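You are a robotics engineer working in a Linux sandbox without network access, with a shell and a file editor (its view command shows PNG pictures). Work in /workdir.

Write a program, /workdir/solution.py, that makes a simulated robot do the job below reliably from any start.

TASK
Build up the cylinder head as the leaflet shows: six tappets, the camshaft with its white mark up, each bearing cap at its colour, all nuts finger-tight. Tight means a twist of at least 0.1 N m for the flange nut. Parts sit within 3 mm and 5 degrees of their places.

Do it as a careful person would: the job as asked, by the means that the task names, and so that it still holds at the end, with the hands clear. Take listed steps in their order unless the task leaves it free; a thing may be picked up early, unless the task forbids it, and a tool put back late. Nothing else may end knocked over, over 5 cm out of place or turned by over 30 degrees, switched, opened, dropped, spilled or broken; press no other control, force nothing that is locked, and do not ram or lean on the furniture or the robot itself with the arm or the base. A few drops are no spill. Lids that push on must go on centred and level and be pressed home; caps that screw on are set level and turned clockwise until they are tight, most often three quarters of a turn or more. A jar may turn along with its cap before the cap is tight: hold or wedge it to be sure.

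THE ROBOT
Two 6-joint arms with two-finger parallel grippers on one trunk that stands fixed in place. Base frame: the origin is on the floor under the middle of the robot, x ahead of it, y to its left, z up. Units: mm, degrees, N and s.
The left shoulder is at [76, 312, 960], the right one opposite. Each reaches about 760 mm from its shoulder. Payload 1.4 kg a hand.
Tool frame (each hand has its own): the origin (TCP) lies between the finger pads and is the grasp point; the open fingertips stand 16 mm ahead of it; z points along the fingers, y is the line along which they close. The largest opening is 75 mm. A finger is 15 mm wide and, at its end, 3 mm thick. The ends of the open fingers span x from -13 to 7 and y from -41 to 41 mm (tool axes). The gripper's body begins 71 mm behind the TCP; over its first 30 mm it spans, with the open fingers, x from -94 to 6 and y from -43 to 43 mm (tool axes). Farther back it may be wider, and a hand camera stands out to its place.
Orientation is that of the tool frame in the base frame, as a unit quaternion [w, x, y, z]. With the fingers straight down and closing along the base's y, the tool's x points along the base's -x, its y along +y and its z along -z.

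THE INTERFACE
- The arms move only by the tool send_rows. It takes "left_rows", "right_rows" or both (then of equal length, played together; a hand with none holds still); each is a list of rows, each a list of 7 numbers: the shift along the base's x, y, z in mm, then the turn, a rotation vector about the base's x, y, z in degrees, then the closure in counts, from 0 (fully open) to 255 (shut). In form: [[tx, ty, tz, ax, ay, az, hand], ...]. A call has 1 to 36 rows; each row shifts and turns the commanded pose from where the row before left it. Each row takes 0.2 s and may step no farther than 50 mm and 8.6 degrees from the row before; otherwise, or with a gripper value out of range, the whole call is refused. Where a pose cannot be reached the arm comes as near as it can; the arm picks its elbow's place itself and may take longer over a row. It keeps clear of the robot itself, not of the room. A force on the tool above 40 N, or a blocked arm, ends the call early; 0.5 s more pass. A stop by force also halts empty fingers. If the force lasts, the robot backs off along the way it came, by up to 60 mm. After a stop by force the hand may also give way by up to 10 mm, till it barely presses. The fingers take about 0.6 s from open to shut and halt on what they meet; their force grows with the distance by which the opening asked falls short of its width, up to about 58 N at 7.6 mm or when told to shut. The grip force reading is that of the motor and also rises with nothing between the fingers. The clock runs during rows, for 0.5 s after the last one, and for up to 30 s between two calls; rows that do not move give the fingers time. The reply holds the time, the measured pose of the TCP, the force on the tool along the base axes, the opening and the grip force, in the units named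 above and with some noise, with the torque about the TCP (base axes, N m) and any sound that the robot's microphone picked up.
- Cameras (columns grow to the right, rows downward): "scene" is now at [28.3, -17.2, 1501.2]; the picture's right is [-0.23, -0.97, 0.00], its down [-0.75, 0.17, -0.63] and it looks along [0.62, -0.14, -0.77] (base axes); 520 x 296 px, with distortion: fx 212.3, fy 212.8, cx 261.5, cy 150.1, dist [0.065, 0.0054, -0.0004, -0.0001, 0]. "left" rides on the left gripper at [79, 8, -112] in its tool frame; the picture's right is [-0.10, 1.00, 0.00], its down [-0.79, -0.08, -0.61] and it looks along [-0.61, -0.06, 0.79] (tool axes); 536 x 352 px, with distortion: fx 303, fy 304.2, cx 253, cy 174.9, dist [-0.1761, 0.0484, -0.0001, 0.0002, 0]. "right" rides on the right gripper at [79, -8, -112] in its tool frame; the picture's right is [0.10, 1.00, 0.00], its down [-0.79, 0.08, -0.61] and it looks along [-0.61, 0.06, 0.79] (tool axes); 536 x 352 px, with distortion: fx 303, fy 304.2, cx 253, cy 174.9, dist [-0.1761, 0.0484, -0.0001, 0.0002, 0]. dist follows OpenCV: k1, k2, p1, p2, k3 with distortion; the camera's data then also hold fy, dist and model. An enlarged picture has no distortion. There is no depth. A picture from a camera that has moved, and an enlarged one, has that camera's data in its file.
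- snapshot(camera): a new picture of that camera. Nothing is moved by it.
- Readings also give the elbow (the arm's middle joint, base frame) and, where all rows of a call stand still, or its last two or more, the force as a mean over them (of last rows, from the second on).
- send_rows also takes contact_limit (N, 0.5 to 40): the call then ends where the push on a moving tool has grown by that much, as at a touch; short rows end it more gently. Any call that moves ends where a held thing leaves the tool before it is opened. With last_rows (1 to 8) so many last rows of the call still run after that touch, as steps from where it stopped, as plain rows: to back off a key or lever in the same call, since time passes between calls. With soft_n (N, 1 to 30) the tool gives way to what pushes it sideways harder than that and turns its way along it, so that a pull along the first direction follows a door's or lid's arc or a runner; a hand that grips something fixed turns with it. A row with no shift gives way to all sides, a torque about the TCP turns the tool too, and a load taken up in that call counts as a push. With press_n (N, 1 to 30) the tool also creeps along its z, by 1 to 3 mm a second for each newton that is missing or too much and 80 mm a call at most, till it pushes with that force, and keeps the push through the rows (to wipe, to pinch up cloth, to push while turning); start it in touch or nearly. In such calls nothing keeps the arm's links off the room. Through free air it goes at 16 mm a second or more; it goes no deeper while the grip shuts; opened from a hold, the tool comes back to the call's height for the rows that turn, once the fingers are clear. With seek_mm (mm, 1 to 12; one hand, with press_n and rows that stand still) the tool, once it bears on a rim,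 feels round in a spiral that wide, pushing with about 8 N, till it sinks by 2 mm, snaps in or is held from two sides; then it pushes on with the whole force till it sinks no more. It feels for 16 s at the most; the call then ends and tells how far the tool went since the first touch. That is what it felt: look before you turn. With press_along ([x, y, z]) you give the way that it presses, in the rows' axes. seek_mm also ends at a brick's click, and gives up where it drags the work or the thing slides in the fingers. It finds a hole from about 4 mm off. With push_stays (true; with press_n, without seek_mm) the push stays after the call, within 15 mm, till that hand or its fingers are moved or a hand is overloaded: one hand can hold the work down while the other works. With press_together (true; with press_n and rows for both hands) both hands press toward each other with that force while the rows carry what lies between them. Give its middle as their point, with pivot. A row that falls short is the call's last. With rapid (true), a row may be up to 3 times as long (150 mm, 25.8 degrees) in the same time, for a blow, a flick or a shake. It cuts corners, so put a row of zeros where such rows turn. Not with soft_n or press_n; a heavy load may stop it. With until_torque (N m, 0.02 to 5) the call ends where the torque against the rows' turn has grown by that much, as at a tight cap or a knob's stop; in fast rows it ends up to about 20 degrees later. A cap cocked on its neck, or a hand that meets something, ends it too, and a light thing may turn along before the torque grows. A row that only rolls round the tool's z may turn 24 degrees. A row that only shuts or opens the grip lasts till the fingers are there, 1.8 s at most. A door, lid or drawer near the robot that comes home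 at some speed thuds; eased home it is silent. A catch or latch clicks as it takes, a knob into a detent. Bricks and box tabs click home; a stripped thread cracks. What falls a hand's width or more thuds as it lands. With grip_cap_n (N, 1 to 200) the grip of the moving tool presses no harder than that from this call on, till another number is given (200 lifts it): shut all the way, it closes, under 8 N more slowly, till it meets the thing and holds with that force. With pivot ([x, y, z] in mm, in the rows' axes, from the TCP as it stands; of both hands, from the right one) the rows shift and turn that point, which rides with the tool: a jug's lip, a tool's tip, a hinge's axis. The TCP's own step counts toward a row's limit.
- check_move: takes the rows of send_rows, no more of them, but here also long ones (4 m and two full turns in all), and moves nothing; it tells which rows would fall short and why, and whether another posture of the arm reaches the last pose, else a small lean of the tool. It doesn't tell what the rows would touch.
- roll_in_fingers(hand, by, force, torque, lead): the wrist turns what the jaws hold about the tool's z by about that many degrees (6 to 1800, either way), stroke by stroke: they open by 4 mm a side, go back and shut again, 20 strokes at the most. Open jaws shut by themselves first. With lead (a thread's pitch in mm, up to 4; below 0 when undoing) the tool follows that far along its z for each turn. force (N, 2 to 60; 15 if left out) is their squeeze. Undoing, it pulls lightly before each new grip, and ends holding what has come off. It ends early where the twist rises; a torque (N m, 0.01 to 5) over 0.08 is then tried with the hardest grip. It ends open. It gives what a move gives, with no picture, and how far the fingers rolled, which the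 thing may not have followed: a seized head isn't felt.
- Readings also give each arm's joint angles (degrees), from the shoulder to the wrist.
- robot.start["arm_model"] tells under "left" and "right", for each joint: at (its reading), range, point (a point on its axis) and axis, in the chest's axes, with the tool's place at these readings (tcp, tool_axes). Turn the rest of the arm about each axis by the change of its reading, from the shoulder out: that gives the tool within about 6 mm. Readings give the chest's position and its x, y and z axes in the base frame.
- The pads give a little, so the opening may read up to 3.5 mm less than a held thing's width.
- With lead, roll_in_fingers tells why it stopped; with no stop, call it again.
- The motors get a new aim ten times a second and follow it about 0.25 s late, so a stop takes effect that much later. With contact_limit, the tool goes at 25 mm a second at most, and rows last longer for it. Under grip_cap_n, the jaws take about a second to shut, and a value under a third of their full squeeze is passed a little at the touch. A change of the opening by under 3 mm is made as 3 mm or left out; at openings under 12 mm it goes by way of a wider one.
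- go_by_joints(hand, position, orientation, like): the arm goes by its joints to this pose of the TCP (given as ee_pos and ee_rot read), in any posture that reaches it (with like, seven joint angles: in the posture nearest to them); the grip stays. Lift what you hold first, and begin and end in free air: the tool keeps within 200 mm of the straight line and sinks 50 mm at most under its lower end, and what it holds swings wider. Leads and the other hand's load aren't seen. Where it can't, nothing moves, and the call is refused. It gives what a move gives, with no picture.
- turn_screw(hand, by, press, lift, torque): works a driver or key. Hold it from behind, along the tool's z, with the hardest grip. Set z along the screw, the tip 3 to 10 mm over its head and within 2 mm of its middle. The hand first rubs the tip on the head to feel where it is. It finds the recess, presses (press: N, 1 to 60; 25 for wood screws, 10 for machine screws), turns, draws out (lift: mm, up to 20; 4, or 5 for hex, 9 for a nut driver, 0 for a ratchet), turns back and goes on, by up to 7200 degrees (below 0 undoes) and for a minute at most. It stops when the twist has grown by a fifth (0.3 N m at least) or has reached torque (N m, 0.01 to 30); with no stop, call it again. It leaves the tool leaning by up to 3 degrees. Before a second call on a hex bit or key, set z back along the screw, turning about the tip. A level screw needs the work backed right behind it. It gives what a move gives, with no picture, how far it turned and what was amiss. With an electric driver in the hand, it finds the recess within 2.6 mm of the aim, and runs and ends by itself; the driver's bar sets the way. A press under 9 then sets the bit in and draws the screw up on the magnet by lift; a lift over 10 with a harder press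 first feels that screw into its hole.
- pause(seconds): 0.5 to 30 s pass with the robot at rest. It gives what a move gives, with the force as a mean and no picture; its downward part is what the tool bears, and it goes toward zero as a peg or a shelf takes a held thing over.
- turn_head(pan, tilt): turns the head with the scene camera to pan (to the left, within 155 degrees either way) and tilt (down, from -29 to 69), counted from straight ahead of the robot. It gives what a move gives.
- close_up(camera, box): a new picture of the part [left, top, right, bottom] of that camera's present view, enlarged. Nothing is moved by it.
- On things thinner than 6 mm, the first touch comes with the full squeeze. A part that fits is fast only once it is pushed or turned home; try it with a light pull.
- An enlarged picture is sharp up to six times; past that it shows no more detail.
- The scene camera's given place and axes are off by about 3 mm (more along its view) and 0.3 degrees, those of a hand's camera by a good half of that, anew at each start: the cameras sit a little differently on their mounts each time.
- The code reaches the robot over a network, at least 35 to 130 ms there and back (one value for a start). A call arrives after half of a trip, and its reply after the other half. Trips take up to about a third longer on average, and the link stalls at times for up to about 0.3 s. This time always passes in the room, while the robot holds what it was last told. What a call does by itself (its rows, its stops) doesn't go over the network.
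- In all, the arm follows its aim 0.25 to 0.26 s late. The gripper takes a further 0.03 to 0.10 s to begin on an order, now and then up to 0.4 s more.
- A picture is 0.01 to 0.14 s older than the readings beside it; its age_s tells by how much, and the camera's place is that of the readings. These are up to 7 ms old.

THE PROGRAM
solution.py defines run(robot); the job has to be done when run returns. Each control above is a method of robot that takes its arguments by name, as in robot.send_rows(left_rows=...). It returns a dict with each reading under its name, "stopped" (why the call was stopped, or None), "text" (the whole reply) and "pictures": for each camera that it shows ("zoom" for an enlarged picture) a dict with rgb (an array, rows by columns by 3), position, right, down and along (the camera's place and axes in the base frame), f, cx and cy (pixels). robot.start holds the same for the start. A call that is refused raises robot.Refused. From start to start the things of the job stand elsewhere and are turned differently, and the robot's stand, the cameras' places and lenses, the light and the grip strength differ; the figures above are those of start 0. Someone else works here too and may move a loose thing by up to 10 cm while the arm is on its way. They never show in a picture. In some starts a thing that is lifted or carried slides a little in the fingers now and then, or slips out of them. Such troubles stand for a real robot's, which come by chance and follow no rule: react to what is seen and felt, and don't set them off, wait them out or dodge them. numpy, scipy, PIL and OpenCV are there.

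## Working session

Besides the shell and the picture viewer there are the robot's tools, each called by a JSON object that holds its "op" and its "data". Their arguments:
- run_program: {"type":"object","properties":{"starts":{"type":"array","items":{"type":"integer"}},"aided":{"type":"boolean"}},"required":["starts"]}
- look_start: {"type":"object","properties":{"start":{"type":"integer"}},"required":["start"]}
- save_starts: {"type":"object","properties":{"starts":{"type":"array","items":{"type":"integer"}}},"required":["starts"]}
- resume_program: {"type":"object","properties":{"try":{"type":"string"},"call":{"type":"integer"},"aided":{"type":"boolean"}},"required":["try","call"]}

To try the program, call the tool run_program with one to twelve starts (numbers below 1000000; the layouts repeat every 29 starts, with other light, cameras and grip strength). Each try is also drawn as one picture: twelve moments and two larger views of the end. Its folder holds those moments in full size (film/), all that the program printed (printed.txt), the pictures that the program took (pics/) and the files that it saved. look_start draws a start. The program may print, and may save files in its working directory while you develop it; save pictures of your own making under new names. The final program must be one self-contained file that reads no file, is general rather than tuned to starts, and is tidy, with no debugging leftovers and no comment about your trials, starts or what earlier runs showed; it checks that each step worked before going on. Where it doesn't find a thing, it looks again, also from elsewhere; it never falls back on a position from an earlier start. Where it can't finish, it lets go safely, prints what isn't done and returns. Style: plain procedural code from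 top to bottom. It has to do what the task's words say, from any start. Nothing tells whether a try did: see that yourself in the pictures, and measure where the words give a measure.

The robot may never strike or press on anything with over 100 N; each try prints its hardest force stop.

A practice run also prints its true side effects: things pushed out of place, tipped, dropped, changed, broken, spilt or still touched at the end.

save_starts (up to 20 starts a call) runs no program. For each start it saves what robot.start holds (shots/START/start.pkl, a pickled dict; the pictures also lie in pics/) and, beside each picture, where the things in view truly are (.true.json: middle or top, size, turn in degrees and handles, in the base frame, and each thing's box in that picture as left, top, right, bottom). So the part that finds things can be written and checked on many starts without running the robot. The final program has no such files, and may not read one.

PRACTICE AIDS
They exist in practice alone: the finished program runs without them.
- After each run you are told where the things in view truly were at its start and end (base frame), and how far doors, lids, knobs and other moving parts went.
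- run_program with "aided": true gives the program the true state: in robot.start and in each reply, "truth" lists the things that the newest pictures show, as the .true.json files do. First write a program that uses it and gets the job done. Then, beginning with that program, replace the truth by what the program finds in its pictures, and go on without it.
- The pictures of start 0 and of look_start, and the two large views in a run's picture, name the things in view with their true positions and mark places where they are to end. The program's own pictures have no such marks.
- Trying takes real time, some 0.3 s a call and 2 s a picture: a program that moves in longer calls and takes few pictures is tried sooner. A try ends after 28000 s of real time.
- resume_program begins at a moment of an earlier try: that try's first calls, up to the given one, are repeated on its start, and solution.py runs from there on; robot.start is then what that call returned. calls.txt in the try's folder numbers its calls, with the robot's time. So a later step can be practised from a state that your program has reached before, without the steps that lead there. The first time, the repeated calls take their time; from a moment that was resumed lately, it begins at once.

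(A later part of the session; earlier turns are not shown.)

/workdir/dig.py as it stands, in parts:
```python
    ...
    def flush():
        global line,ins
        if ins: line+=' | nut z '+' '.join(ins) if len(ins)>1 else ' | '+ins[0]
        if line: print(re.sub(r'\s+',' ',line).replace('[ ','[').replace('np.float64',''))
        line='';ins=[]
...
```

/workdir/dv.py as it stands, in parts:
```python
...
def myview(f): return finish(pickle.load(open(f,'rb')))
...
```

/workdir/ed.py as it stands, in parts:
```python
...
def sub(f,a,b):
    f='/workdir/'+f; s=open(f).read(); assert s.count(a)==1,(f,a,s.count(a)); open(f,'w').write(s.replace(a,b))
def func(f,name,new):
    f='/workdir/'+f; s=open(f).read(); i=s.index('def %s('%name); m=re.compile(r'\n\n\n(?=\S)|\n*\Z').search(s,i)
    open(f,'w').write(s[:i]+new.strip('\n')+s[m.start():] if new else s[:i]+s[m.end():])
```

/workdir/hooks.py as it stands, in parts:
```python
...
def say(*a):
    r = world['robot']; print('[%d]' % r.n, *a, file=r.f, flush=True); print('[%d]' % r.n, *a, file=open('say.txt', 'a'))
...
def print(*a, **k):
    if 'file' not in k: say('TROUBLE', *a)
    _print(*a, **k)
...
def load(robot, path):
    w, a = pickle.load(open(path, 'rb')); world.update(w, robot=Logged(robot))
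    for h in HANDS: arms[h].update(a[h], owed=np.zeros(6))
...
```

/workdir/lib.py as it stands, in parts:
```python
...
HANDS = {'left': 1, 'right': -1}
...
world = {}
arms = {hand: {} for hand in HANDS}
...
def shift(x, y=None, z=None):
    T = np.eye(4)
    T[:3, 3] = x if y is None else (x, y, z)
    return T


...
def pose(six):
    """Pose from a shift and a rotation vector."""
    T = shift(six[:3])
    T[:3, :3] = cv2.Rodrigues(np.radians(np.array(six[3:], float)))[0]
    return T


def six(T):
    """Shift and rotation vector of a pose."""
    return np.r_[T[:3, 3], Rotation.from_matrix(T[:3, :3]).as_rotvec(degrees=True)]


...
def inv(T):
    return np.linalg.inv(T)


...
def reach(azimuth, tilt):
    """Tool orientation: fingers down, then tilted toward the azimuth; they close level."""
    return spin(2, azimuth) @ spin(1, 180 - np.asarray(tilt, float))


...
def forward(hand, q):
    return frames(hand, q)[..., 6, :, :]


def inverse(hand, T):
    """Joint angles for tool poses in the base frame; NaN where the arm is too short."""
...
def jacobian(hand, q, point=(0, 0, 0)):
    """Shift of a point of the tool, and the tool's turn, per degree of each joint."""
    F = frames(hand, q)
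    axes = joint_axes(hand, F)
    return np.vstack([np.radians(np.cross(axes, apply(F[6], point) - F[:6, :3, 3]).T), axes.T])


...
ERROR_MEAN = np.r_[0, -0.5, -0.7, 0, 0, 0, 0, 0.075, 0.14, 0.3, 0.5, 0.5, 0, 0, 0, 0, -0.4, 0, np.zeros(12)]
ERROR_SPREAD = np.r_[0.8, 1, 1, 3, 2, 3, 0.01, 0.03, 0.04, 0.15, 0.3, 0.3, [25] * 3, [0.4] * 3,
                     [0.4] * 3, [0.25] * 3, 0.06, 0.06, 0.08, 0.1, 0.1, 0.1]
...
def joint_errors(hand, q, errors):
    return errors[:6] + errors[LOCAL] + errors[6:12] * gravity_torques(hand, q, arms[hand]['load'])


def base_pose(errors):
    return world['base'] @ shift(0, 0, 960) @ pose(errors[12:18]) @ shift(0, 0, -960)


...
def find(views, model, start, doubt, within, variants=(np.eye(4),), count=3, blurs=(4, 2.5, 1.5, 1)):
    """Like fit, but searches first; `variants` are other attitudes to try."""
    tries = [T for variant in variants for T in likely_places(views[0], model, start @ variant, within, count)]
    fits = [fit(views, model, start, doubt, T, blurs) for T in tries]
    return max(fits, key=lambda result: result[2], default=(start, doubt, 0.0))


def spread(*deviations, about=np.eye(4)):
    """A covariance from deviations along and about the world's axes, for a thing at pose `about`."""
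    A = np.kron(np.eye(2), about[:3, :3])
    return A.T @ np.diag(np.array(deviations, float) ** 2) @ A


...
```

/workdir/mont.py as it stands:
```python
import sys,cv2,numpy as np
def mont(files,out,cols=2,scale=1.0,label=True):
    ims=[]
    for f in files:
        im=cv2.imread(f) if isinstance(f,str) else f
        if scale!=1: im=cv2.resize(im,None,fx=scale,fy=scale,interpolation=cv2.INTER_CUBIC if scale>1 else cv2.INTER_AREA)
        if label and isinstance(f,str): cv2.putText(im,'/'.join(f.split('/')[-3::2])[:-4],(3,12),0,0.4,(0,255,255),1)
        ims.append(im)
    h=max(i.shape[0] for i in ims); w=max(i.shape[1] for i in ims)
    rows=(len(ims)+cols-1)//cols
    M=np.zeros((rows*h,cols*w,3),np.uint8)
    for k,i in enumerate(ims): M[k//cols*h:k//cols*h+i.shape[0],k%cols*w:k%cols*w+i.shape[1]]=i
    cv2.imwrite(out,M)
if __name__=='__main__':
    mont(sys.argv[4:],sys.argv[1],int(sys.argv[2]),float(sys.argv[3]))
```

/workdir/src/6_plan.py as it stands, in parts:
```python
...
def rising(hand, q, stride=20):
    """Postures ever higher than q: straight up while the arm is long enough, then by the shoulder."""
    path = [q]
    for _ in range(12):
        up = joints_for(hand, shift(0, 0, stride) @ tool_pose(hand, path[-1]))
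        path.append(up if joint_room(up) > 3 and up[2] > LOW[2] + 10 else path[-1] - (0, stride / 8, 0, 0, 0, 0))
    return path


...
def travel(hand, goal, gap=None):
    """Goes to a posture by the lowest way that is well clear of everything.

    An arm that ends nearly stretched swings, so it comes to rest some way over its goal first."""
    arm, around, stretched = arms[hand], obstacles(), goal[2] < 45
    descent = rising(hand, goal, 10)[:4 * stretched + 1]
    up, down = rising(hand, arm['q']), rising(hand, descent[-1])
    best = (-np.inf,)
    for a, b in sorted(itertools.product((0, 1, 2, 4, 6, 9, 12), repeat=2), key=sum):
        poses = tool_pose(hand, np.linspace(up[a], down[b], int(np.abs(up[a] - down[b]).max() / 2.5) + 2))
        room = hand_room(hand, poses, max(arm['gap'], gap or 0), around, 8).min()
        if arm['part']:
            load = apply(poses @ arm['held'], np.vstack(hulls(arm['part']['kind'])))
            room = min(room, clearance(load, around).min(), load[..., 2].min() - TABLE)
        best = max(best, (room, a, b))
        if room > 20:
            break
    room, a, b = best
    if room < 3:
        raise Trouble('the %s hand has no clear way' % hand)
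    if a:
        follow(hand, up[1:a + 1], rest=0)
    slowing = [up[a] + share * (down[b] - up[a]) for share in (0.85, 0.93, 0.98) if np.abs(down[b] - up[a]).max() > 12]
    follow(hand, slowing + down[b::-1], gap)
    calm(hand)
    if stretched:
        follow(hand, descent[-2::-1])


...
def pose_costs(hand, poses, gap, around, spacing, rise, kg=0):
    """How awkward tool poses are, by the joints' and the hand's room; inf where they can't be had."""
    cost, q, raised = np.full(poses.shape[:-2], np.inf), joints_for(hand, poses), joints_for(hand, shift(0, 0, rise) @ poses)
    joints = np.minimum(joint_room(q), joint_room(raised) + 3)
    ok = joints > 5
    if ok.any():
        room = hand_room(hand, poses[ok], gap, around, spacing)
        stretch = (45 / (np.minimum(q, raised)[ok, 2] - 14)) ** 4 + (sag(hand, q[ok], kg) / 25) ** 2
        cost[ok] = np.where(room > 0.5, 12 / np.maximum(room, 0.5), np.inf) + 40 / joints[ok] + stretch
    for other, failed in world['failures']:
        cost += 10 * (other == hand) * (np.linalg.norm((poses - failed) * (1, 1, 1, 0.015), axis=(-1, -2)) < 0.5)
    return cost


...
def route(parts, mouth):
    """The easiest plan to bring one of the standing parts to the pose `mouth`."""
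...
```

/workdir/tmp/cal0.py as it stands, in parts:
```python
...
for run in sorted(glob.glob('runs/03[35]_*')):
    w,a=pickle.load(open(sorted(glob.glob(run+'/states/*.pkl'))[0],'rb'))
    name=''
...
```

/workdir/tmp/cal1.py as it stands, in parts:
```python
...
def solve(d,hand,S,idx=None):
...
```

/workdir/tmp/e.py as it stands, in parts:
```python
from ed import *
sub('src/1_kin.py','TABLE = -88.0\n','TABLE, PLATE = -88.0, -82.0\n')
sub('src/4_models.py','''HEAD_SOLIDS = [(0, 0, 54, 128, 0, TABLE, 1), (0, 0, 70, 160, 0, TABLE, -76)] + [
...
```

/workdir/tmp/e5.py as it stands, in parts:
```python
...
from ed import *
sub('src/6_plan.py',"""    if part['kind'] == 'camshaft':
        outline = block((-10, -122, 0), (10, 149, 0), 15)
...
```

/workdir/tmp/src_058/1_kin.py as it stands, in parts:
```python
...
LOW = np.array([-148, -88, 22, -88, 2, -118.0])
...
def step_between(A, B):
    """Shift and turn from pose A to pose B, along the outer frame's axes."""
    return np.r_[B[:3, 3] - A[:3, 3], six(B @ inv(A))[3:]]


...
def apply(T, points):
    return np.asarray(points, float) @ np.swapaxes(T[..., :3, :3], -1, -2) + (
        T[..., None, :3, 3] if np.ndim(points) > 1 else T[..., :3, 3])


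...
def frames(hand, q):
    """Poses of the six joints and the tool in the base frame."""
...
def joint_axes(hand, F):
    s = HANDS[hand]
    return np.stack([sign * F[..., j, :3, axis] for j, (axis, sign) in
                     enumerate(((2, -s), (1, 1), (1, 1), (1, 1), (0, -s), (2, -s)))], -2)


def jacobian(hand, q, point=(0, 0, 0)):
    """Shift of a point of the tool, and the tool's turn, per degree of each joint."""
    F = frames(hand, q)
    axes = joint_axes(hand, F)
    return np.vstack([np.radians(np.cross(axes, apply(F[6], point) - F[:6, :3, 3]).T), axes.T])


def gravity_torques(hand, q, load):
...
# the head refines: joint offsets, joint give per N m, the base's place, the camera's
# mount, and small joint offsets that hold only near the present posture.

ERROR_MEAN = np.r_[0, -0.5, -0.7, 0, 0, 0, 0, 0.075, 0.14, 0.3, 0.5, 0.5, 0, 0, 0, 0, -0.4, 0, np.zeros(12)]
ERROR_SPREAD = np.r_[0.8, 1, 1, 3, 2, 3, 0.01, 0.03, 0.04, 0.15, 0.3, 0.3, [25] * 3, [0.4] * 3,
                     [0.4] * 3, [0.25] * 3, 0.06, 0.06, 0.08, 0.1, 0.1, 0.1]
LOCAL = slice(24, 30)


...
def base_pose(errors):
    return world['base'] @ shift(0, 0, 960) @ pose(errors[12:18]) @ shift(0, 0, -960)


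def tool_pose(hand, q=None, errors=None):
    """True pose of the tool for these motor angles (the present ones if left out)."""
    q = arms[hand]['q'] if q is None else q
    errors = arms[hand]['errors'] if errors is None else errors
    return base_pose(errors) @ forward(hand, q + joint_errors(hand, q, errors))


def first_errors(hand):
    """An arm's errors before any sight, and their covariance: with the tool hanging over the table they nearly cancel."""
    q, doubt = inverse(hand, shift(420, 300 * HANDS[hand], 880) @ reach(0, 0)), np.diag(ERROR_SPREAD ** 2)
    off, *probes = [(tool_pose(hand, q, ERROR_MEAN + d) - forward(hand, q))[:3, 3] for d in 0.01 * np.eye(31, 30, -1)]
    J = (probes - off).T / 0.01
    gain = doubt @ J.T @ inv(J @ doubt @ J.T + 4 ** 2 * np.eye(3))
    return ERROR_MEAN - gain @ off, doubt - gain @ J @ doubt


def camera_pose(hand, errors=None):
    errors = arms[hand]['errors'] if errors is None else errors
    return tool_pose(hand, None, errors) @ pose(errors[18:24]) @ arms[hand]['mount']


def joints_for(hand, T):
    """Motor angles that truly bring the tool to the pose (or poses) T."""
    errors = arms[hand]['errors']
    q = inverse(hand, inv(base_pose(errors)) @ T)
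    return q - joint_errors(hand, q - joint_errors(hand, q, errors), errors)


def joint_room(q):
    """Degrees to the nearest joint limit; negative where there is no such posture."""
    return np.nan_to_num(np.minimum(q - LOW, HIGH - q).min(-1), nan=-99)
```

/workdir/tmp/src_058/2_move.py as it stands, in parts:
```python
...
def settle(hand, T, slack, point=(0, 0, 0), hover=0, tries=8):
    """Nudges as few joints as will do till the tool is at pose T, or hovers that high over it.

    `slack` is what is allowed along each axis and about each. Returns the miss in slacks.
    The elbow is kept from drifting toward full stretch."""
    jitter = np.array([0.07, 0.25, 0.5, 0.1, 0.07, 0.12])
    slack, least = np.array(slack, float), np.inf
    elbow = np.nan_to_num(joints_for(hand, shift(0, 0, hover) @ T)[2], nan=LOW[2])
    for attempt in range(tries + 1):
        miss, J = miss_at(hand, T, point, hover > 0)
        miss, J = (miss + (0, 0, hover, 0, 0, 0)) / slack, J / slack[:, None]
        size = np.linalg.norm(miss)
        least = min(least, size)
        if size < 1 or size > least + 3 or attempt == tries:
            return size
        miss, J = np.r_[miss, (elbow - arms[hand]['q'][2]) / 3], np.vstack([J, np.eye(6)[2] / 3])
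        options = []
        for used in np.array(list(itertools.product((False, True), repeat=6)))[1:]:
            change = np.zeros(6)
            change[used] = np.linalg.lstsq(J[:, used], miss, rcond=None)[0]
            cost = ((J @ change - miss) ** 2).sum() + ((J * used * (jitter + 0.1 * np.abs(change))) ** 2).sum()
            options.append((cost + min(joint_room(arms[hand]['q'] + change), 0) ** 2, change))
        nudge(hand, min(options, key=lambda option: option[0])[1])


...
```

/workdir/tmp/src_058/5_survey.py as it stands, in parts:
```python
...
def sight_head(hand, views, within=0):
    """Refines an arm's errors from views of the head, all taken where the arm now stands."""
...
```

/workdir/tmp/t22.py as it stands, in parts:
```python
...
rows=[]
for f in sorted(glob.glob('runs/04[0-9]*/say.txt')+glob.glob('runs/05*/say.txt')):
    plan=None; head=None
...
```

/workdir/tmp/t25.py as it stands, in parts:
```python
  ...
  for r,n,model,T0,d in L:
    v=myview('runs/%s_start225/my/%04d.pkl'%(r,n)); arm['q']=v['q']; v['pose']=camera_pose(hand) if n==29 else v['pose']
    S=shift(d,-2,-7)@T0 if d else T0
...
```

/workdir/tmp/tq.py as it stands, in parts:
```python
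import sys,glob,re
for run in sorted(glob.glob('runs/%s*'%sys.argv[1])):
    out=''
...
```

```bash
cd /workdir; cat ed.py; grep -n "30\b" src/[235]*.py | grep -i "eye\|ones\|zeros"; grep -n "jacobian\|joint_errors\|errors" src/[25678]*.py | cut -c1-170; cat src/8_nuts.py; cat > tmp/obs.py <<'E'
from dv import *
import re,os
run=glob.glob('runs/%s*'%sys.argv[1])[0]; out={h:[] for h in HANDS}
states=sorted(glob.glob(run+'/states/*.pkl'))
ns=[int(l[1:l.index(']')]) for l in open(run+'/say.txt') if re.match(r'\[\d+\] sight (left|right) \d+ 0\.[5-9]',l)]
last={}
for n in ns[4:]:
    f=run+'/my/%04d.pkl'%n
    if not os.path.exists(f): continue
    v=myview(f); h=v['camera']
    if h in last and np.abs(last[h]-v['q']).sum()<6: continue
    last[h]=v['q']
    st=[s for s in states if int(s[-8:-4])<=n][-1]; w,a=pickle.load(open(st,'rb')); world.update(w)
    if sum(p['state']=='fitted' for p in w['parts'])==6: continue
    T,cov,s=find([v],head_model,np.eye(4),spread(6,6,6,2,2,2),8)
    if s>.5: out[h].append((n,v['q'],inv(v['pose'])@T,np.eye(4),np.linalg.cholesky(inv(cov+spread(.5,.5,.5,.2,.2,.2))).T))
pickle.dump((out,world['base'],{h:a[h]['mount'] for h in HANDS}),open('tmp/obs_%s.pkl'%sys.argv[1],'wb')); print(run,{h:len(out[h]) for h in out})
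E
for r in 048_start177 048_start180 048_start181 048_start195; do ./py tmp/obs.py $r; done & for r in 048_start174 048_start196 041_start151 041_start156 041_start167; do ./py tmp/obs.py $r; done; wait
```

```text
import re
def sub(f,a,b):
    f='/workdir/'+f; s=open(f).read(); assert s.count(a)==1,(f,a,s.count(a)); open(f,'w').write(s.replace(a,b))
def func(f,name,new):
    f='/workdir/'+f; s=open(f).read(); i=s.index('def %s('%name); m=re.compile(r'\n\n\n(?=\S)|\n*\Z').search(s,i)
    open(f,'w').write(s[:i]+new.strip('\n')+s[m.start():] if new else s[:i]+s[m.end():])
src/2_move.py:31:        keep = np.ones(30)
src/5_survey.py:66:    J = np.array([six(camera @ inv(camera_pose(hand, arm['errors'] + d))) for d in 0.01 * np.eye(30)]).T / 0.01
src/2_move.py:27:        A = np.vstack([jacobian(hand, q) * weight[:, None], np.eye(6) / 0.03])
src/2_move.py:33:        arm['errors'] = arm['errors'] * keep
src/2_move.py:95:    return np.degrees(jacobian(hand, q, point)[:3].T @ force) / 1000 / STIFFNESS
src/2_move.py:184:    J = np.kron(np.eye(2), world['base'][:3, :3]) @ jacobian(hand, arms[hand]['q'], point)
src/5_survey.py:29:        arm['errors'], arm['doubt'] = first_errors(hand)
src/5_survey.py:63:    """Refines an arm's errors from views of the head, all taken where the arm now stands."""
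src/5_survey.py:66:    J = np.array([six(camera @ inv(camera_pose(hand, arm['errors'] + d))) for d in 0.01 * np.eye(30)]).T / 0.01
src/5_survey.py:77:        arm['errors'] = arm['errors'] + gain @ six(camera_pose(hand) @ inv(truly))
src/7_handle.py:152:    change = np.eye(6)[1] * (height - apply(tool_pose(hand), point)[2]) / jacobian(hand, arm['q'], point)[2, 1]


# ---------------------------------------------------------------- turning the nuts
# The fingers hold the nut while the whole hand swings round the stud, stroke by stroke.

PITCH, NUT_OPENING, TWIST = 1.25, 28, 0.2


def stroke_for(part):
    """The hand, its grip and the first and last azimuth of the handiest stroke round a nut."""
    x, y = part['place']
    around = [(T, solid) for T, solid in obstacles(part) if solid[:2] != (x, y) or solid[6] != STUD_TOP]
    azimuths, options = np.arange(170, -171, -5.0), []
    for hand, tilt in itertools.product(HANDS, TILTS):
        poses = shift(x, y, KINDS['nut']['seat']) @ spin(2, azimuths) @ pinch(4, tilt)
        costs = np.max([pose_costs(hand, shift(0, 0, up) @ poses, NUT_OPENING, around, 3, 14 - up) for up in (0, 7)], 0)
        for span in (120, 60, 55, 50, 45, 40, 35):
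            worst = np.lib.stride_tricks.sliding_window_view(costs, span // 5 + 1).max(1)
            first = azimuths[worst.argmin()]
            cost = 3 * worst.min() + 1500 / span + 4 * (span % 60 > 0) + 0.15 * abs(tilt - 10)
            options.append((cost, hand, pinch(4, tilt), first, first - span))
    cost, *stroke = cheapest(options)
    if cost == np.inf:
        raise Trouble('no hand can turn the %s' % part['name'])
    return stroke


def nut_height(hand, part, heights):
    """Measures the height of a nut on its stud, near one of the heights; the first if it does not show."""
    view = take(hand, (*part['place'], np.mean(heights) + 5), 100)
    masked = dict(view, barred=view['barred'].copy())
    bar(masked, shift(*part['place'], 0), [(0, 0, 0, 0, 7, min(heights), max(heights) + 10)])
    sight_head(hand, [masked])
    fits = [fit([dict(view, pose=camera_pose(hand))], nut_model, shift(*part['place'], height) @ turn,
                spread(0.5, 0.5, 3, 2, 2, 20), blurs=(8, 5, 3, 1.7, 1)) for height in heights for turn in turns_of('nut')]
    T, _, support = max(fits, key=lambda result: result[2])
    return T[2, 3] if support > 0.3 else heights[0]


def tighten(part):
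    """Runs a nut down its stud until it stands on the cap and has twice resisted the fingers."""
    hand, grip, first, last = stroke_for(part)
    arm, seat, height, offset = arms[hand], KINDS['nut']['seat'], part['pose'][2, 3], np.zeros(3)

    def at(azimuth):
        return shift(*part['place'], max(height - 2, seat + 0.4)) @ spin(2, azimuth) @ grip

    def swing(start, end, stride, aside=(0, 0, 0), **options):
        azimuths = np.linspace(start, end, int(np.ceil(abs(end - start) / stride)) + 1)[1:]
        follow(hand, list(joints_for(hand, shift(aside) @ at(azimuths))), free=False, **options)

    def stroke():
        """Turns the nut once. Tells why that ended early, if it did."""
        gently = height - PITCH * (first - last) / 360 < seat + 0.5
        try:
            swing(first, last, 4 if gently else 7, regrip=0, grip_cap_n=40, **({'until_torque': TWIST} if gently else {}))
        except Trouble as stop:
            if 'torque' not in str(stop) and 'left the tool' not in str(stop):
                raise
            return str(stop)
        return ''

    world['failures'].append((hand, at(first)))
    travel(hand, over(hand, at(first), 26), NUT_OPENING)
    find_head_again(hand)
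    height = nut_height(hand, part, [height])
    line(hand, at(first), 5)
    resisted, missed, unseen = 0, 0, np.inf
    for _ in range(int(4500 / (first - last))):
        if unseen >= 350 or height < seat + 1:
            height, unseen = nut_height(hand, part, [height]), 0
        if resisted >= 2 and height < seat + 1:
            world['failures'].pop()
            return lift(hand)
        settle(hand, at(first), (4, 4, 2.8, 6, 6, 12), PADS, tries=2)
        stop = stroke()
        reached = np.clip(heading(tool_pose(hand) @ inv(grip)), last, first - 1)
        if 9 < arm['gap'] < 16.8:
            resisted = (resisted + ('torque' in stop)) * bool(stop)
            height, unseen = max(seat, height - PITCH * (first - reached) / 360), unseen + first - last
        else:
            missed, unseen = missed + 1, np.inf
        if stop:
            set_fingers(hand, NUT_OPENING)
            go_by_joints(hand, resting(hand, arm['q']))
        swing(reached, first, 7, offset, regrip=NUT_OPENING)
        if not stop:
            offset = np.clip(offset + 0.7 * miss_at(hand, at(first), PADS, False)[0][:3], -6, 6)
        if missed > 5:
            break
    raise Trouble('the %s does not become tight' % part['name'])
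runs/048_start177 {'left': 22, 'right': 19}
runs/048_start174 {'left': 17, 'right': 31}
runs/048_start180 {'left': 13, 'right': 3}
runs/048_start196 {'left': 29, 'right': 19}
runs/048_start181 {'left': 7, 'right': 35}
runs/041_start151 {'left': 10, 'right': 3}
runs/048_start195 {'left': 39, 'right': 4}
runs/041_start156 {'left': 1, 'right': 41}
runs/041_start167 {'left': 27, 'right': 16}
```

```bash
cd /workdir; cat > tmp/t27.py <<'E'
from dv import *
from scipy.optimize import least_squares
def bent(hand,q,c,lam=.012):
    J=jacobian(hand,q); J=np.vstack([np.degrees(J[:3])/1000,J[3:]])
    return q+np.degrees(J.T@np.linalg.solve(J@J.T+lam**2*np.eye(6),np.r_[c/1000,0,0,0]))
def tool(hand,p,q,new):
    e=p[:30]; q1=bent(hand,q,p[30:33]) if new else q
    return base_pose(e)@forward(hand,q1+joint_errors(hand,q1 if new==2 else q,e))
for f in sorted(glob.glob('tmp/obs_0*.pkl')):
  out,base,mounts=pickle.load(open(f,'rb')); world['base']=base
  for hand,obs in out.items():
    if len(obs)<15: continue
    arms[hand]['load']=0; line=f[8:-4]+' '+hand[0]+' n%d'%len(obs)
    for new in (0,1,2):
        prior=np.r_[ERROR_SPREAD,25,25,25]; prior[24:30]=.001
        if new: prior[12:15]=5
        def res(p): return np.r_[np.concatenate([L@six(tool(hand,p,q,new)@pose(p[18:24])@mounts[hand]@M) for n,q,M,T0,L in obs]),(p-np.r_[ERROR_MEAN,0,0,0])/prior]
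        r=least_squares(res,np.r_[ERROR_MEAN,0,0,0],max_nfev=6); line+=' chi %.0f'%(2*r.cost)
    q=inverse(hand,shift(420,300*HANDS[hand],880)@reach(0,0)); p=r.x.copy(); p[12:18]=0
    print(line,r.x[:6].round(1),r.x[7:10],r.x[12:15].round(),r.x[30:].round(),'nominal',((inv(base)@tool(hand,p,q,2))-forward(hand,q))[:3,3].round(),flush=True)
E
timeout 550 ./py tmp/t27.py
```

```text
041_start156 r n41 chi 491 chi 491 chi 491 [-0.1 -0.4 -1.   2.3 -0.3 -0.8] [0.06 0.15 0.12] [0. 3. 0.] [ 4. -4. -4.] nominal [-4. -4. -2.]
041_start167 l n27 chi 202 chi 198 chi 198 [ 0.2 -0.4 -0.4  1.5  0.6 -2.6] [0.06 0.1  0.27] [-3.  2. -2.] [10. -5. -3.] nominal [ 3. -2. -3.]
041_start167 r n16 chi 208 chi 223 chi 224 [-0.  -1.2 -0.9 -4.9 -1.3  1. ] [ 0.12  0.14 -0.01] [-2. -0. -0.] [-23.  -4. -13.] nominal [ -2.   0. -15.]
048_start174 l n17 chi 165 chi 162 chi 163 [ 0.   0.2 -0.6  2.1  1.3 -3.4] [0.04 0.14 0.15] [-1. -4. -3.] [11.  0. -0.] nominal [ 1.  7. -2.]
048_start174 r n31 chi 370 chi 349 chi 367 [ 0.4 -0.4 -0.8  1.1 -0.6  2.6] [0.07 0.16 0.18] [ 2. -2. -2.] [ 7. -1.  0.] nominal [ 2.  5. -0.]
048_start177 l n22 chi 157 chi 154 chi 154 [ 0.4  0.6 -0.9  2.3  1.1 -2.7] [0.06 0.1  0.14] [-3.  2. -3.] [ 8. -7. -1.] nominal [-1. -4. -5.]
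048_start177 r n19 chi 111 chi 91 chi 92 [ 0.5 -0.8 -0.6  4.9  1.3 -0.3] [0.05 0.15 0.17] [-3. -1. -3.] [20. -1. -7.] nominal [-2. -2. -2.]
048_start181 r n35 chi 190 chi 188 chi 187 [ 0.5 -0.4 -0.6 -1.5  3.   0.3] [0.08 0.14 0.12] [2. 5. 3.] [-8. -3. -5.] nominal [-3. -9. -8.]
048_start195 l n39 chi 275 chi 275 chi 275 [-0.2  0.2 -0.3 -0.2 -0.8 -0.6] [0.05 0.13 0.22] [2. 2. 0.] [-1. -2. -6.] nominal [ -3.  -3. -11.]
048_start196 l n29 chi 136 chi 136 chi 136 [ 0.4 -0.5 -0.5  1.9  0.5 -2.5] [0.06 0.1  0.2 ] [ 1.  1. -1.] [  6.  -3. -13.] nominal [ -2.  -2. -12.]
048_start196 r n19 chi 171 chi 196 chi 198 [-0.2 -1.1 -0.7 -5.4 -1.6  1.1] [ 0.1   0.13 -0.04] [-5.  1. -2.] [-23.  -5. -15.] nominal [ -0.  -0. -16.]
```

```bash
cd /workdir; cat > tmp/t28.py <<'E'
from dv import *
from scipy.optimize import least_squares
exec(open('tmp/t27.py').read().split('for f in')[0])
hand='right'; arms[hand]['load']=0
for f in ('tmp/obs_048_start196.pkl','tmp/obs_041_start167.pkl'):
    out,base,mounts=pickle.load(open(f,'rb')); world['base']=base; obs=out[hand]; R=[]
    for new,b in ((0,25),(1,5),(1,25)):
        prior=np.r_[ERROR_SPREAD,25,25,25]; prior[24:30]=.001; prior[12:15]=b
        def mis(p): return [six(tool(hand,p,q,new)@pose(p[18:24])@mounts[hand]@M) for n,q,M,T0,L in obs]
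        def res(p): return np.r_[np.concatenate([o[4]@m for o,m in zip(obs,mis(p))]),(p-np.r_[ERROR_MEAN,0,0,0])/prior]
        r=least_squares(res,np.r_[ERROR_MEAN,0,0,0]); print(new,b,round(2*r.cost),r.x[:6].round(1),r.x[7:10],r.x[12:18].round(1),r.x[30:].round()); R.append(mis(r.x))
    for k,o in enumerate(obs): print(o[0],o[1].round(),*[(R[j][k][:3].round(1),round(np.linalg.norm(o[4]@R[j][k]),1)) for j in (0,1)])
E
timeout 550 ./py tmp/t28.py | sed 's/array//g;s/np.float64//g'
```

```text
0 25 149 [-0.3 -1.4 -1.6 -4.4 -1.6  1.1] [ 0.11  0.12 -0.04] [-30.2  -4.1 -21.6  -0.1  -1.2  -0.1] [0. 0. 0.]
1 5 132 [-0.3 -1.2 -0.1 -6.2 -1.6  1.2] [0.08 0.13 0.02] [-1.7 -4.4 -2.3 -0.3 -0.8 -0.2] [-25.   1. -11.]
1 25 130 [-0.3 -1.3 -0.1 -6.2 -1.6  1.2] [0.09 0.13 0.04] [  2.2 -10.9 -13.   -0.4  -0.9  -0.1] [-29.   7.  -1.]
202 [ 23.  47.  67.  39.  60. -37.] (([-0.9,  0.7, -0.2]), (2.5)) (([-0.6,  0.2, -0.3]), (1.8))
205 [ 23.  48.  69.  35.  60. -38.] (([-1.1,  0.6, -0.6]), (3.1)) (([-1.1, -0.1, -0.4]), (2.7))
318 [ 13.  52.  53.  73.  74. 102.] (([ 0.8,  0.4, -0.2]), (7.6)) (([ 0.6,  0.3, -1.4]), (7.9))
321 [ 13.  55.  55.  68.  73. 102.] (([ 0.4, -0.5,  1.3]), (2.9)) (([-0.2, -0.7,  0.7]), (2.2))
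578 [  0.  45.  80.  38.  57. -53.] (([ 0.9, -1. ,  0.6]), (2.4)) (([ 0.7, -0.7,  0.5]), (1.8))
601 [ -8.  21. 110.  60.  72.  80.] (([-1.7,  1. , -0.1]), (1.7)) (([-0.9,  1.7, -1.4]), (1.6))
607 [  8.  23. 110.  25.  87.  -7.] (([ 0. ,  0.1, -0.1]), (1.1)) (([0.1, 0.2, 0.1]), (1.2))
611 [10. 48. 76. 24. 97.  7.] (([ 0.5,  0.4, -1.1]), (1.7)) (([ 0.2,  0.4, -0.7]), (1.6))
647 [-12.  24. 108.  25.  92.   1.] (([ 3.4,  1.6, -0.9]), (0.9)) (([ 4. ,  2.6, -2.2]), (1.1))
720 [  1.  46.  80.  39.  58. -53.] (([ 0.9, -0.7,  0.2]), (2.0)) (([ 0.7, -0.4,  0.2]), (1.5))
747 [ -8.  21. 111.  59.  72.  80.] (([-1.6,  0.9, -0.2]), (1.5)) (([-0.8,  1.7, -1.5]), (1.4))
752 [  8.  22. 110.  26.  87.  -7.] (([-0.3,  0.2,  0.5]), (1.5)) (([-0.2,  0.2,  0.5]), (1.5))
756 [10. 48. 76. 24. 97.  7.] (([ 0.9,  0.5, -1. ]), (1.7)) (([ 0.7,  0.5, -0.6]), (1.7))
792 [-12.  23. 109.  26.  93.   1.] (([ 2.7,  1.4, -1.4]), (1.1)) (([ 3.3,  2.3, -2.7]), (1.4))
866 [  1.  46.  80.  39.  58. -53.] (([ 0.9, -0.8,  0.3]), (2.1)) (([ 0.6, -0.5,  0.2]), (1.5))
891 [ -8.  21. 110.  59.  72.  80.] (([-1.5,  1. ,  0. ]), (1.4)) (([-0.6,  1.7, -1.3]), (1.4))
896 [  8.  22. 110.  25.  88.  -7.] (([-0.2,  0.1,  0.3]), (1.5)) (([-0. ,  0.1,  0.3]), (1.4))
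900 [10. 47. 77. 24. 97.  7.] (([ 0.4,  0.5, -1.2]), (2.1)) (([ 0.2,  0.5, -0.8]), (2.0))
935 [-12.  23. 109.  25.  93.   1.] (([ 2.7,  1.3, -1.4]), (1.1)) (([ 3.2,  2.2, -2.7]), (1.4))
0 25 198 [ 0.  -1.4 -1.9 -3.8 -1.3  1. ] [ 0.13  0.13 -0.01] [-26.1  -4.7 -18.7   0.1  -1.8  -0. ] [0. 0. 0.]
1 5 147 [-0.1 -1.2  0.5 -6.7 -1.3  1.1] [0.09 0.14 0.07] [ 7.2 -4.8  0.4 -0.2 -1.2  0.2] [-30.   0.  -6.]
1 25 140 [ 0.1 -1.4  0.9 -7.1 -1.3  1.2] [0.08 0.14 0.13] [ 14.4 -14.6  -3.7  -0.4  -1.1   0. ] [-35.  11.  -1.]
167 [ 23.  48.  66.  41.  61. -37.] (([-1.7,  2.5, -0.1]), (6.2)) (([-1.3,  1.8, -0.1]), (4.6))
170 [ 23.  50.  67.  37.  60. -38.] (([-0.6,  0.2, -0.6]), (3.0)) (([-0.5, -0.7, -0.2]), (2.8))
267 [ 13.  55.  50.  75.  72. 101.] (([ 1.4, -0.1,  1.1]), (6.4)) (([ 0.9, -0.2, -0.6]), (6.3))
270 [ 13.  56.  52.  70.  73. 102.] (([-0.1, -0.1,  1.3]), (2.8)) (([-0.8, -0.3,  0.3]), (2.0))
585 [ -9.  21. 109.  59.  72.  80.] (([-1.6,  0.9, -1. ]), (1.7)) (([-0.4,  2. , -3. ]), (1.5))
590 [  8.  23. 110.  25.  87.  -7.] (([-0.3,  0.2,  0.3]), (1.4)) (([-0.2,  0.2,  0.4]), (1.2))
719 [  1.  45.  80.  38.  57. -53.] (([ 1.8, -2.4,  0.7]), (5.0)) (([ 1.4, -1.8,  0.7]), (4.0))
750 [ -8.  21. 111.  59.  71.  80.] (([-1.3,  1.1, -0.8]), (1.3)) (([-0.2,  2.2, -2.6]), (1.6))
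755 [  8.  23. 110.  25.  88.  -7.] (([0.2, 0.2, 0.4]), (1.1)) (([0.3, 0.2, 0.5]), (1.2))
759 [10. 48. 75. 24. 97.  7.] (([ 1.5,  0.6, -1.6]), (2.4)) (([ 1.3,  0.6, -1. ]), (2.0))
796 [-12.  24. 108.  26.  93.   2.] (([ 3. ,  1.5, -0.5]), (1.2)) (([ 3.9,  2.9, -2.4]), (1.5))
876 [  1.  46.  79.  39.  57. -53.] (([ 1.7, -1.8,  0. ]), (4.2)) (([ 1.3, -1.3, -0.1]), (3.2))
907 [ -8.  21. 110.  59.  71.  80.] (([-1.6,  1.2, -0.8]), (1.6)) (([-0.4,  2.3, -2.8]), (1.6))
912 [  8.  22. 110.  25.  88.  -7.] (([-0.7, -0.1,  0.1]), (1.5)) (([-0.4, -0. ,  0.1]), (1.0))
916 [10. 48. 77. 23. 97.  7.] (([ 0.6,  0.4, -1.7]), (2.4)) (([ 0.3,  0.5, -1. ]), (2.1))
953 [-12.  23. 108.  26.  93.   2.] (([ 3.2,  1.9, -1.2]), (0.9)) (([ 4.1,  3.3, -3.2]), (1.3))
```

```bash
cd /workdir; cat > tmp/e1.py <<'E'
from ed import *
func('src/1_kin.py','jacobian','''
def jacobian(hand, q, point=(0, 0, 0)):
    """Shift of a point of the tool, and the tool's turn, per degree of each joint."""
    F = frames(hand, q)
    axes, levers = joint_axes(hand, F), apply(F[..., 6, :, :], point)[..., None, :] - F[..., :6, :3, 3]
    return np.swapaxes(np.concatenate([np.radians(np.cross(axes, levers)), axes], -1), -1, -2)
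''')
sub('src/1_kin.py','''# mount, and small joint offsets that hold only near the present posture.

ERROR_MEAN = np.r_[0, -0.5, -0.7, 0, 0, 0, 0, 0.075, 0.14, 0.3, 0.5, 0.5, 0, 0, 0, 0, -0.4, 0, np.zeros(12)]
ERROR_SPREAD = np.r_[0.8, 1, 1, 3, 2, 3, 0.01, 0.03, 0.04, 0.15, 0.3, 0.3, [25] * 3, [0.4] * 3,
                     [0.4] * 3, [0.25] * 3, 0.06, 0.06, 0.08, 0.1, 0.1, 0.1]
LOCAL = slice(24, 30)
''','''# mount, small joint offsets that hold only near the present posture, and a trim: a fixed
# shift of the tool that comes about by one linear step in the joints, and so overshoots
# where the arm is nearly stretched.

ERROR_MEAN = np.r_[0, -0.4, -0.5, 0, 0, 0, 0, 0.07, 0.14, 0.25, 0.5, 0.5, 0, 0, 0, 0, -0.4, 0, np.zeros(15)]
ERROR_SPREAD = np.r_[0.8, 1, 1, 3.5, 2, 3, 0.01, 0.03, 0.04, 0.15, 0.3, 0.3, [4] * 3, [0.4] * 3,
                     [0.4] * 3, [0.25] * 3, 0.06, 0.06, 0.08, 0.1, 0.1, 0.1, [25] * 3]
PLACE, LOCAL, TRIM = slice(12, 18), slice(24, 30), slice(30, 33)
PROBES = 0.01 * np.eye(len(ERROR_MEAN))


def trimmed(hand, q, errors):
    scale = np.repeat((np.degrees(0.001), 1), 3)
    J = jacobian(hand, q) * scale[:, None]
    pull = inv(J @ np.swapaxes(J, -1, -2) + 0.012 ** 2 * np.eye(6)) @ (scale * np.r_[errors[TRIM], 0, 0, 0])
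    return q + (pull[..., None] * J).sum(-2)


def elbow(hand, q):
    """The elbow's angle, less what the trim takes from the reach that it has left."""
    return q[..., 2] - np.abs(trimmed(hand, q, arms[hand]['errors']) - q)[..., 2]
''')
sub('src/1_kin.py','pose(errors[12:18])','pose(errors[PLACE])')
func('src/1_kin.py','tool_pose','''
def tool_pose(hand, q=None, errors=None):
    """True pose of the tool for these motor angles (the present ones if left out)."""
    errors = arms[hand]['errors'] if errors is None else errors
    q = trimmed(hand, arms[hand]['q'] if q is None else q, errors)
    return base_pose(errors) @ forward(hand, q + joint_errors(hand, q, errors))
''')
func('src/1_kin.py','first_errors','''
def first_errors(hand):
    """An arm's errors before any sight, and their covariance: with the tool hanging over the table the trim cancels them."""
    q, doubt = inverse(hand, shift(420, 300 * HANDS[hand], 880) @ reach(0, 0)), np.diag(ERROR_SPREAD ** 2)
    off, *probes = [(tool_pose(hand, q, ERROR_MEAN + d) - forward(hand, q))[:3, 3] for d in (0, *PROBES)]
    J = (probes - off).T / 0.01
    J[:, PLACE] = 0
    gain = doubt @ J.T @ inv(J @ doubt @ J.T + 4 ** 2 * np.eye(3))
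    return ERROR_MEAN - gain @ off, doubt - gain @ J @ doubt
''')
func('src/1_kin.py','joints_for','''
def joints_for(hand, T):
    """Motor angles that truly bring the tool to the pose (or poses) T; NaN where there are none."""
    errors = arms[hand]['errors']
    q = inverse(hand, inv(base_pose(errors)) @ T.reshape(-1, 4, 4))
    wanted = forward(hand, q - joint_errors(hand, q - joint_errors(hand, q, errors), errors))
    asked, amiss = shift(-errors[TRIM]) @ wanted, np.isfinite(q[:, 2])
    for _ in range(15):
        got = forward(hand, trimmed(hand, inverse(hand, asked[amiss]), errors))
        asked[amiss] = wanted[amiss] @ inv(got) @ asked[amiss]
        amiss[amiss] = np.abs(got - wanted[amiss]).max((1, 2)) > 0.1
        if not amiss.any():
            break
    asked[amiss] = np.nan
    return inverse(hand, asked).reshape(T.shape[:-2] + (6,))
''')
sub('src/2_move.py','np.ones(30)','np.ones(len(PROBES))')
sub('src/2_move.py','''    elbow = np.nan_to_num(joints_for''','''    bend = np.nan_to_num(joints_for''')
sub('src/2_move.py','''[2], nan=LOW[2])''','''[2], nan=arms[hand]['q'][2])''')
sub('src/2_move.py','(elbow - arms','(bend - arms')
sub('src/5_survey.py','0.01 * np.eye(30)','PROBES')
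sub('src/6_plan.py','up[2] > LOW[2] + 10','elbow(hand, up) > LOW[2] + 10')
sub('src/6_plan.py','goal[2] < 45','elbow(hand, goal) < 45')
sub('src/6_plan.py','''    ok = joints > 5
''','''    bend = np.minimum(elbow(hand, q), elbow(hand, raised))
    ok = (joints > 5) & (bend > LOW[2] + 3)
''')
sub('src/6_plan.py',"(np.minimum(q, raised)[ok, 2] - 14)","(bend[ok] - 14)")
E
python3 tmp/e1.py; ./mk.sh; cat > tmp/t29.py <<'E'
from dv import *
import time
w,a=pickle.load(open('runs/059_start225/states/0036.pkl','rb')); world.update(w)
for h in HANDS: arms[h].update(a[h])
hand='right'; arm=arms[hand]
b=world['base']; world['base']=np.eye(4); arm['errors'],arm['doubt']=first_errors(hand); arms['left']['errors'],_=first_errors('left'); world['base']=b
print(arm['errors'])
for n in (29,33):
    v=myview('runs/059_start225/my/%04d.pkl'%n); arm['q']=v['q']; v['pose']=camera_pose(hand); print(sight_head(hand,[v],45 if n==29 else 18),arm['errors'][[0,1,2,3,4,5,12,13,14,30,31,32]],np.sqrt(np.diag(arm['doubt']))[[3,12,30,32]])
for n,q,M,T0,L in pickle.load(open('tmp/obs225.pkl','rb')):
    arm['q']=q; print(n,q[2].round(),elbow(hand,q).round(),step_between(T0,camera_pose(hand)@M).round(1),(joints_for(hand,tool_pose(hand))-q).round(2))
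p=world['parts'][0]; t=time.time(); print(route([p],shift(0,-80,57))[0],time.time()-t)
pickle.dump((dict(world),arms),open('tmp/s225.pkl','wb'))
E
./py tmp/t29.py
```

```text
[-0.   -0.39 -0.5  -0.05 -0.    0.    0.    0.07  0.14  0.25  0.5   0.5   0.    0.    0.    0.   -0.4   0.    0.    0.    0.    0.    0.    0.   -0.    0.    0.   -0.   -0.    0.    0.41 -0.   -0.87]
0.709918522981739 [ -0.06  -1.06  -0.9   -5.97  -0.64   0.68   0.29  -0.75   0.06 -27.05  -2.7   -2.34] [1.32 3.14 4.54 7.59]
0.6627192788321699 [ -1.67  -0.38  -0.9   -7.11  -1.72  -0.91  -3.11   1.26  -1.07 -31.25   6.87   2.37] [0.74 2.49 2.16 3.7 ]
29 80.0 72.0 [ 0.1  0.2  0.5 -0.1  0.1 -0. ] [ 0. -0. -0. -0. -0.  0.]
33 52.0 37.0 [ 0.2  0.4 -0.3  0.1 -0.1  0.1] [-0. -0.  0. -0. -0. -0.]
113 82.0 70.0 [-4.3 -4.1 -2.4 -0.1 -1.1 -0.1] [-0. -0. -0. -0.  0. -0.]
147 110.0 102.0 [-6.4  6.   5.  -0.7 -1.   0.1] [-0. -0. -0. -0. -0.  0.]
155 110.0 102.0 [-7.4  0.3 -1.1 -0.4 -0.1  0.2] [ 0. -0. -0. -0. -0.  0.]
177 64.0 54.0 [-3.4 -1.8 -1.3 -0.3  0.3  0.1] [ 0. -0.  0. -0. -0.  0.]
114 82.0 70.0 [-2.6 -3.5  2.  -0.2 -1.9 -0.7] [-0. -0. -0. -0.  0. -0.]
65 37.0 6.0 [ -5.3 -10.4  -3.9  -0.9  -1.   -0.1] [-0.01 -1.67  3.42 -1.74 -0.   -0.01]
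45 39.0 9.0 [ -5.2 -10.   -3.9  -1.1  -1.1  -0.5] [-0.   -0.62  1.26 -0.64 -0.   -0.  ]
84 38.0 8.0 [-4.7 -9.7 -3.1 -0.9 -1.1 -0.3] [-0.   -0.85  1.73 -0.88 -0.   -0.  ]
163 55.0 35.0 [-11.5  -6.9  -2.9  -0.8  -0.8  -0.4] [-0. -0.  0. -0.  0. -0.]
41 89.0 78.0 [-5.4 -5.9 -1.4 -0.8 -1.3 -0.2] [ 0. -0. -0. -0. -0.  0.]
46 77.0 65.0 [-5.5 -7.2 -2.4 -0.9 -1.1 -0.4] [ 0. -0.  0. -0. -0.  0.]
51 68.0 53.0 [-6.3 -8.  -3.2 -0.6 -1.   0.4] [ 0. -0. -0. -0. -0.  0.]
56 59.0 42.0 [-6.2 -8.5 -3.4 -0.8 -0.8 -0.1] [-0. -0.  0. -0. -0.  0.]
61 53.0 34.0 [-6.2 -9.  -3.8 -0.9 -0.6 -0.2] [-0. -0.  0. -0. -0. -0.]
66 49.0 27.0 [-5.8 -9.2 -3.6 -0.9 -0.7 -0.3] [-0.   -0.01  0.01 -0.01 -0.   -0.  ]
71 43.0 17.0 [-7.1 -9.4 -3.9 -1.1 -0.7 -0.8] [-0.   -0.06  0.11 -0.06 -0.   -0.  ]
80 38.0 7.0 [-8.2 -9.8 -4.  -1.1 -0.7 -0.8] [-0.   -1.22  2.49 -1.27 -0.   -0.  ]
86 30.0 -11.0 [-9.3 -9.1 -3.1 -0.5 -0.9  0.4] [-0.03 -9.55 19.52 -9.93 -0.02 -0.03]
92 25.0 -28.0 [-6.6 -8.5 -2.4 -0.5 -1.2  1.1] [ -0.07 -17.2   35.16 -17.86  -0.05  -0.06]
103 45.0 21.0 [-5.3 -9.5 -3.9 -1.2 -1.  -1. ] [-0.   -0.02  0.04 -0.02 -0.   -0.  ]
112 59.0 42.0 [-6.8 -8.2 -2.7 -0.6 -1.1  0.4] [-0. -0.  0. -0. -0.  0.]
117 77.0 64.0 [-6.  -6.6 -2.  -0.8 -1.3 -0.3] [ 0. -0.  0. -0. -0.  0.]
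inf 1.7146074771881104
```

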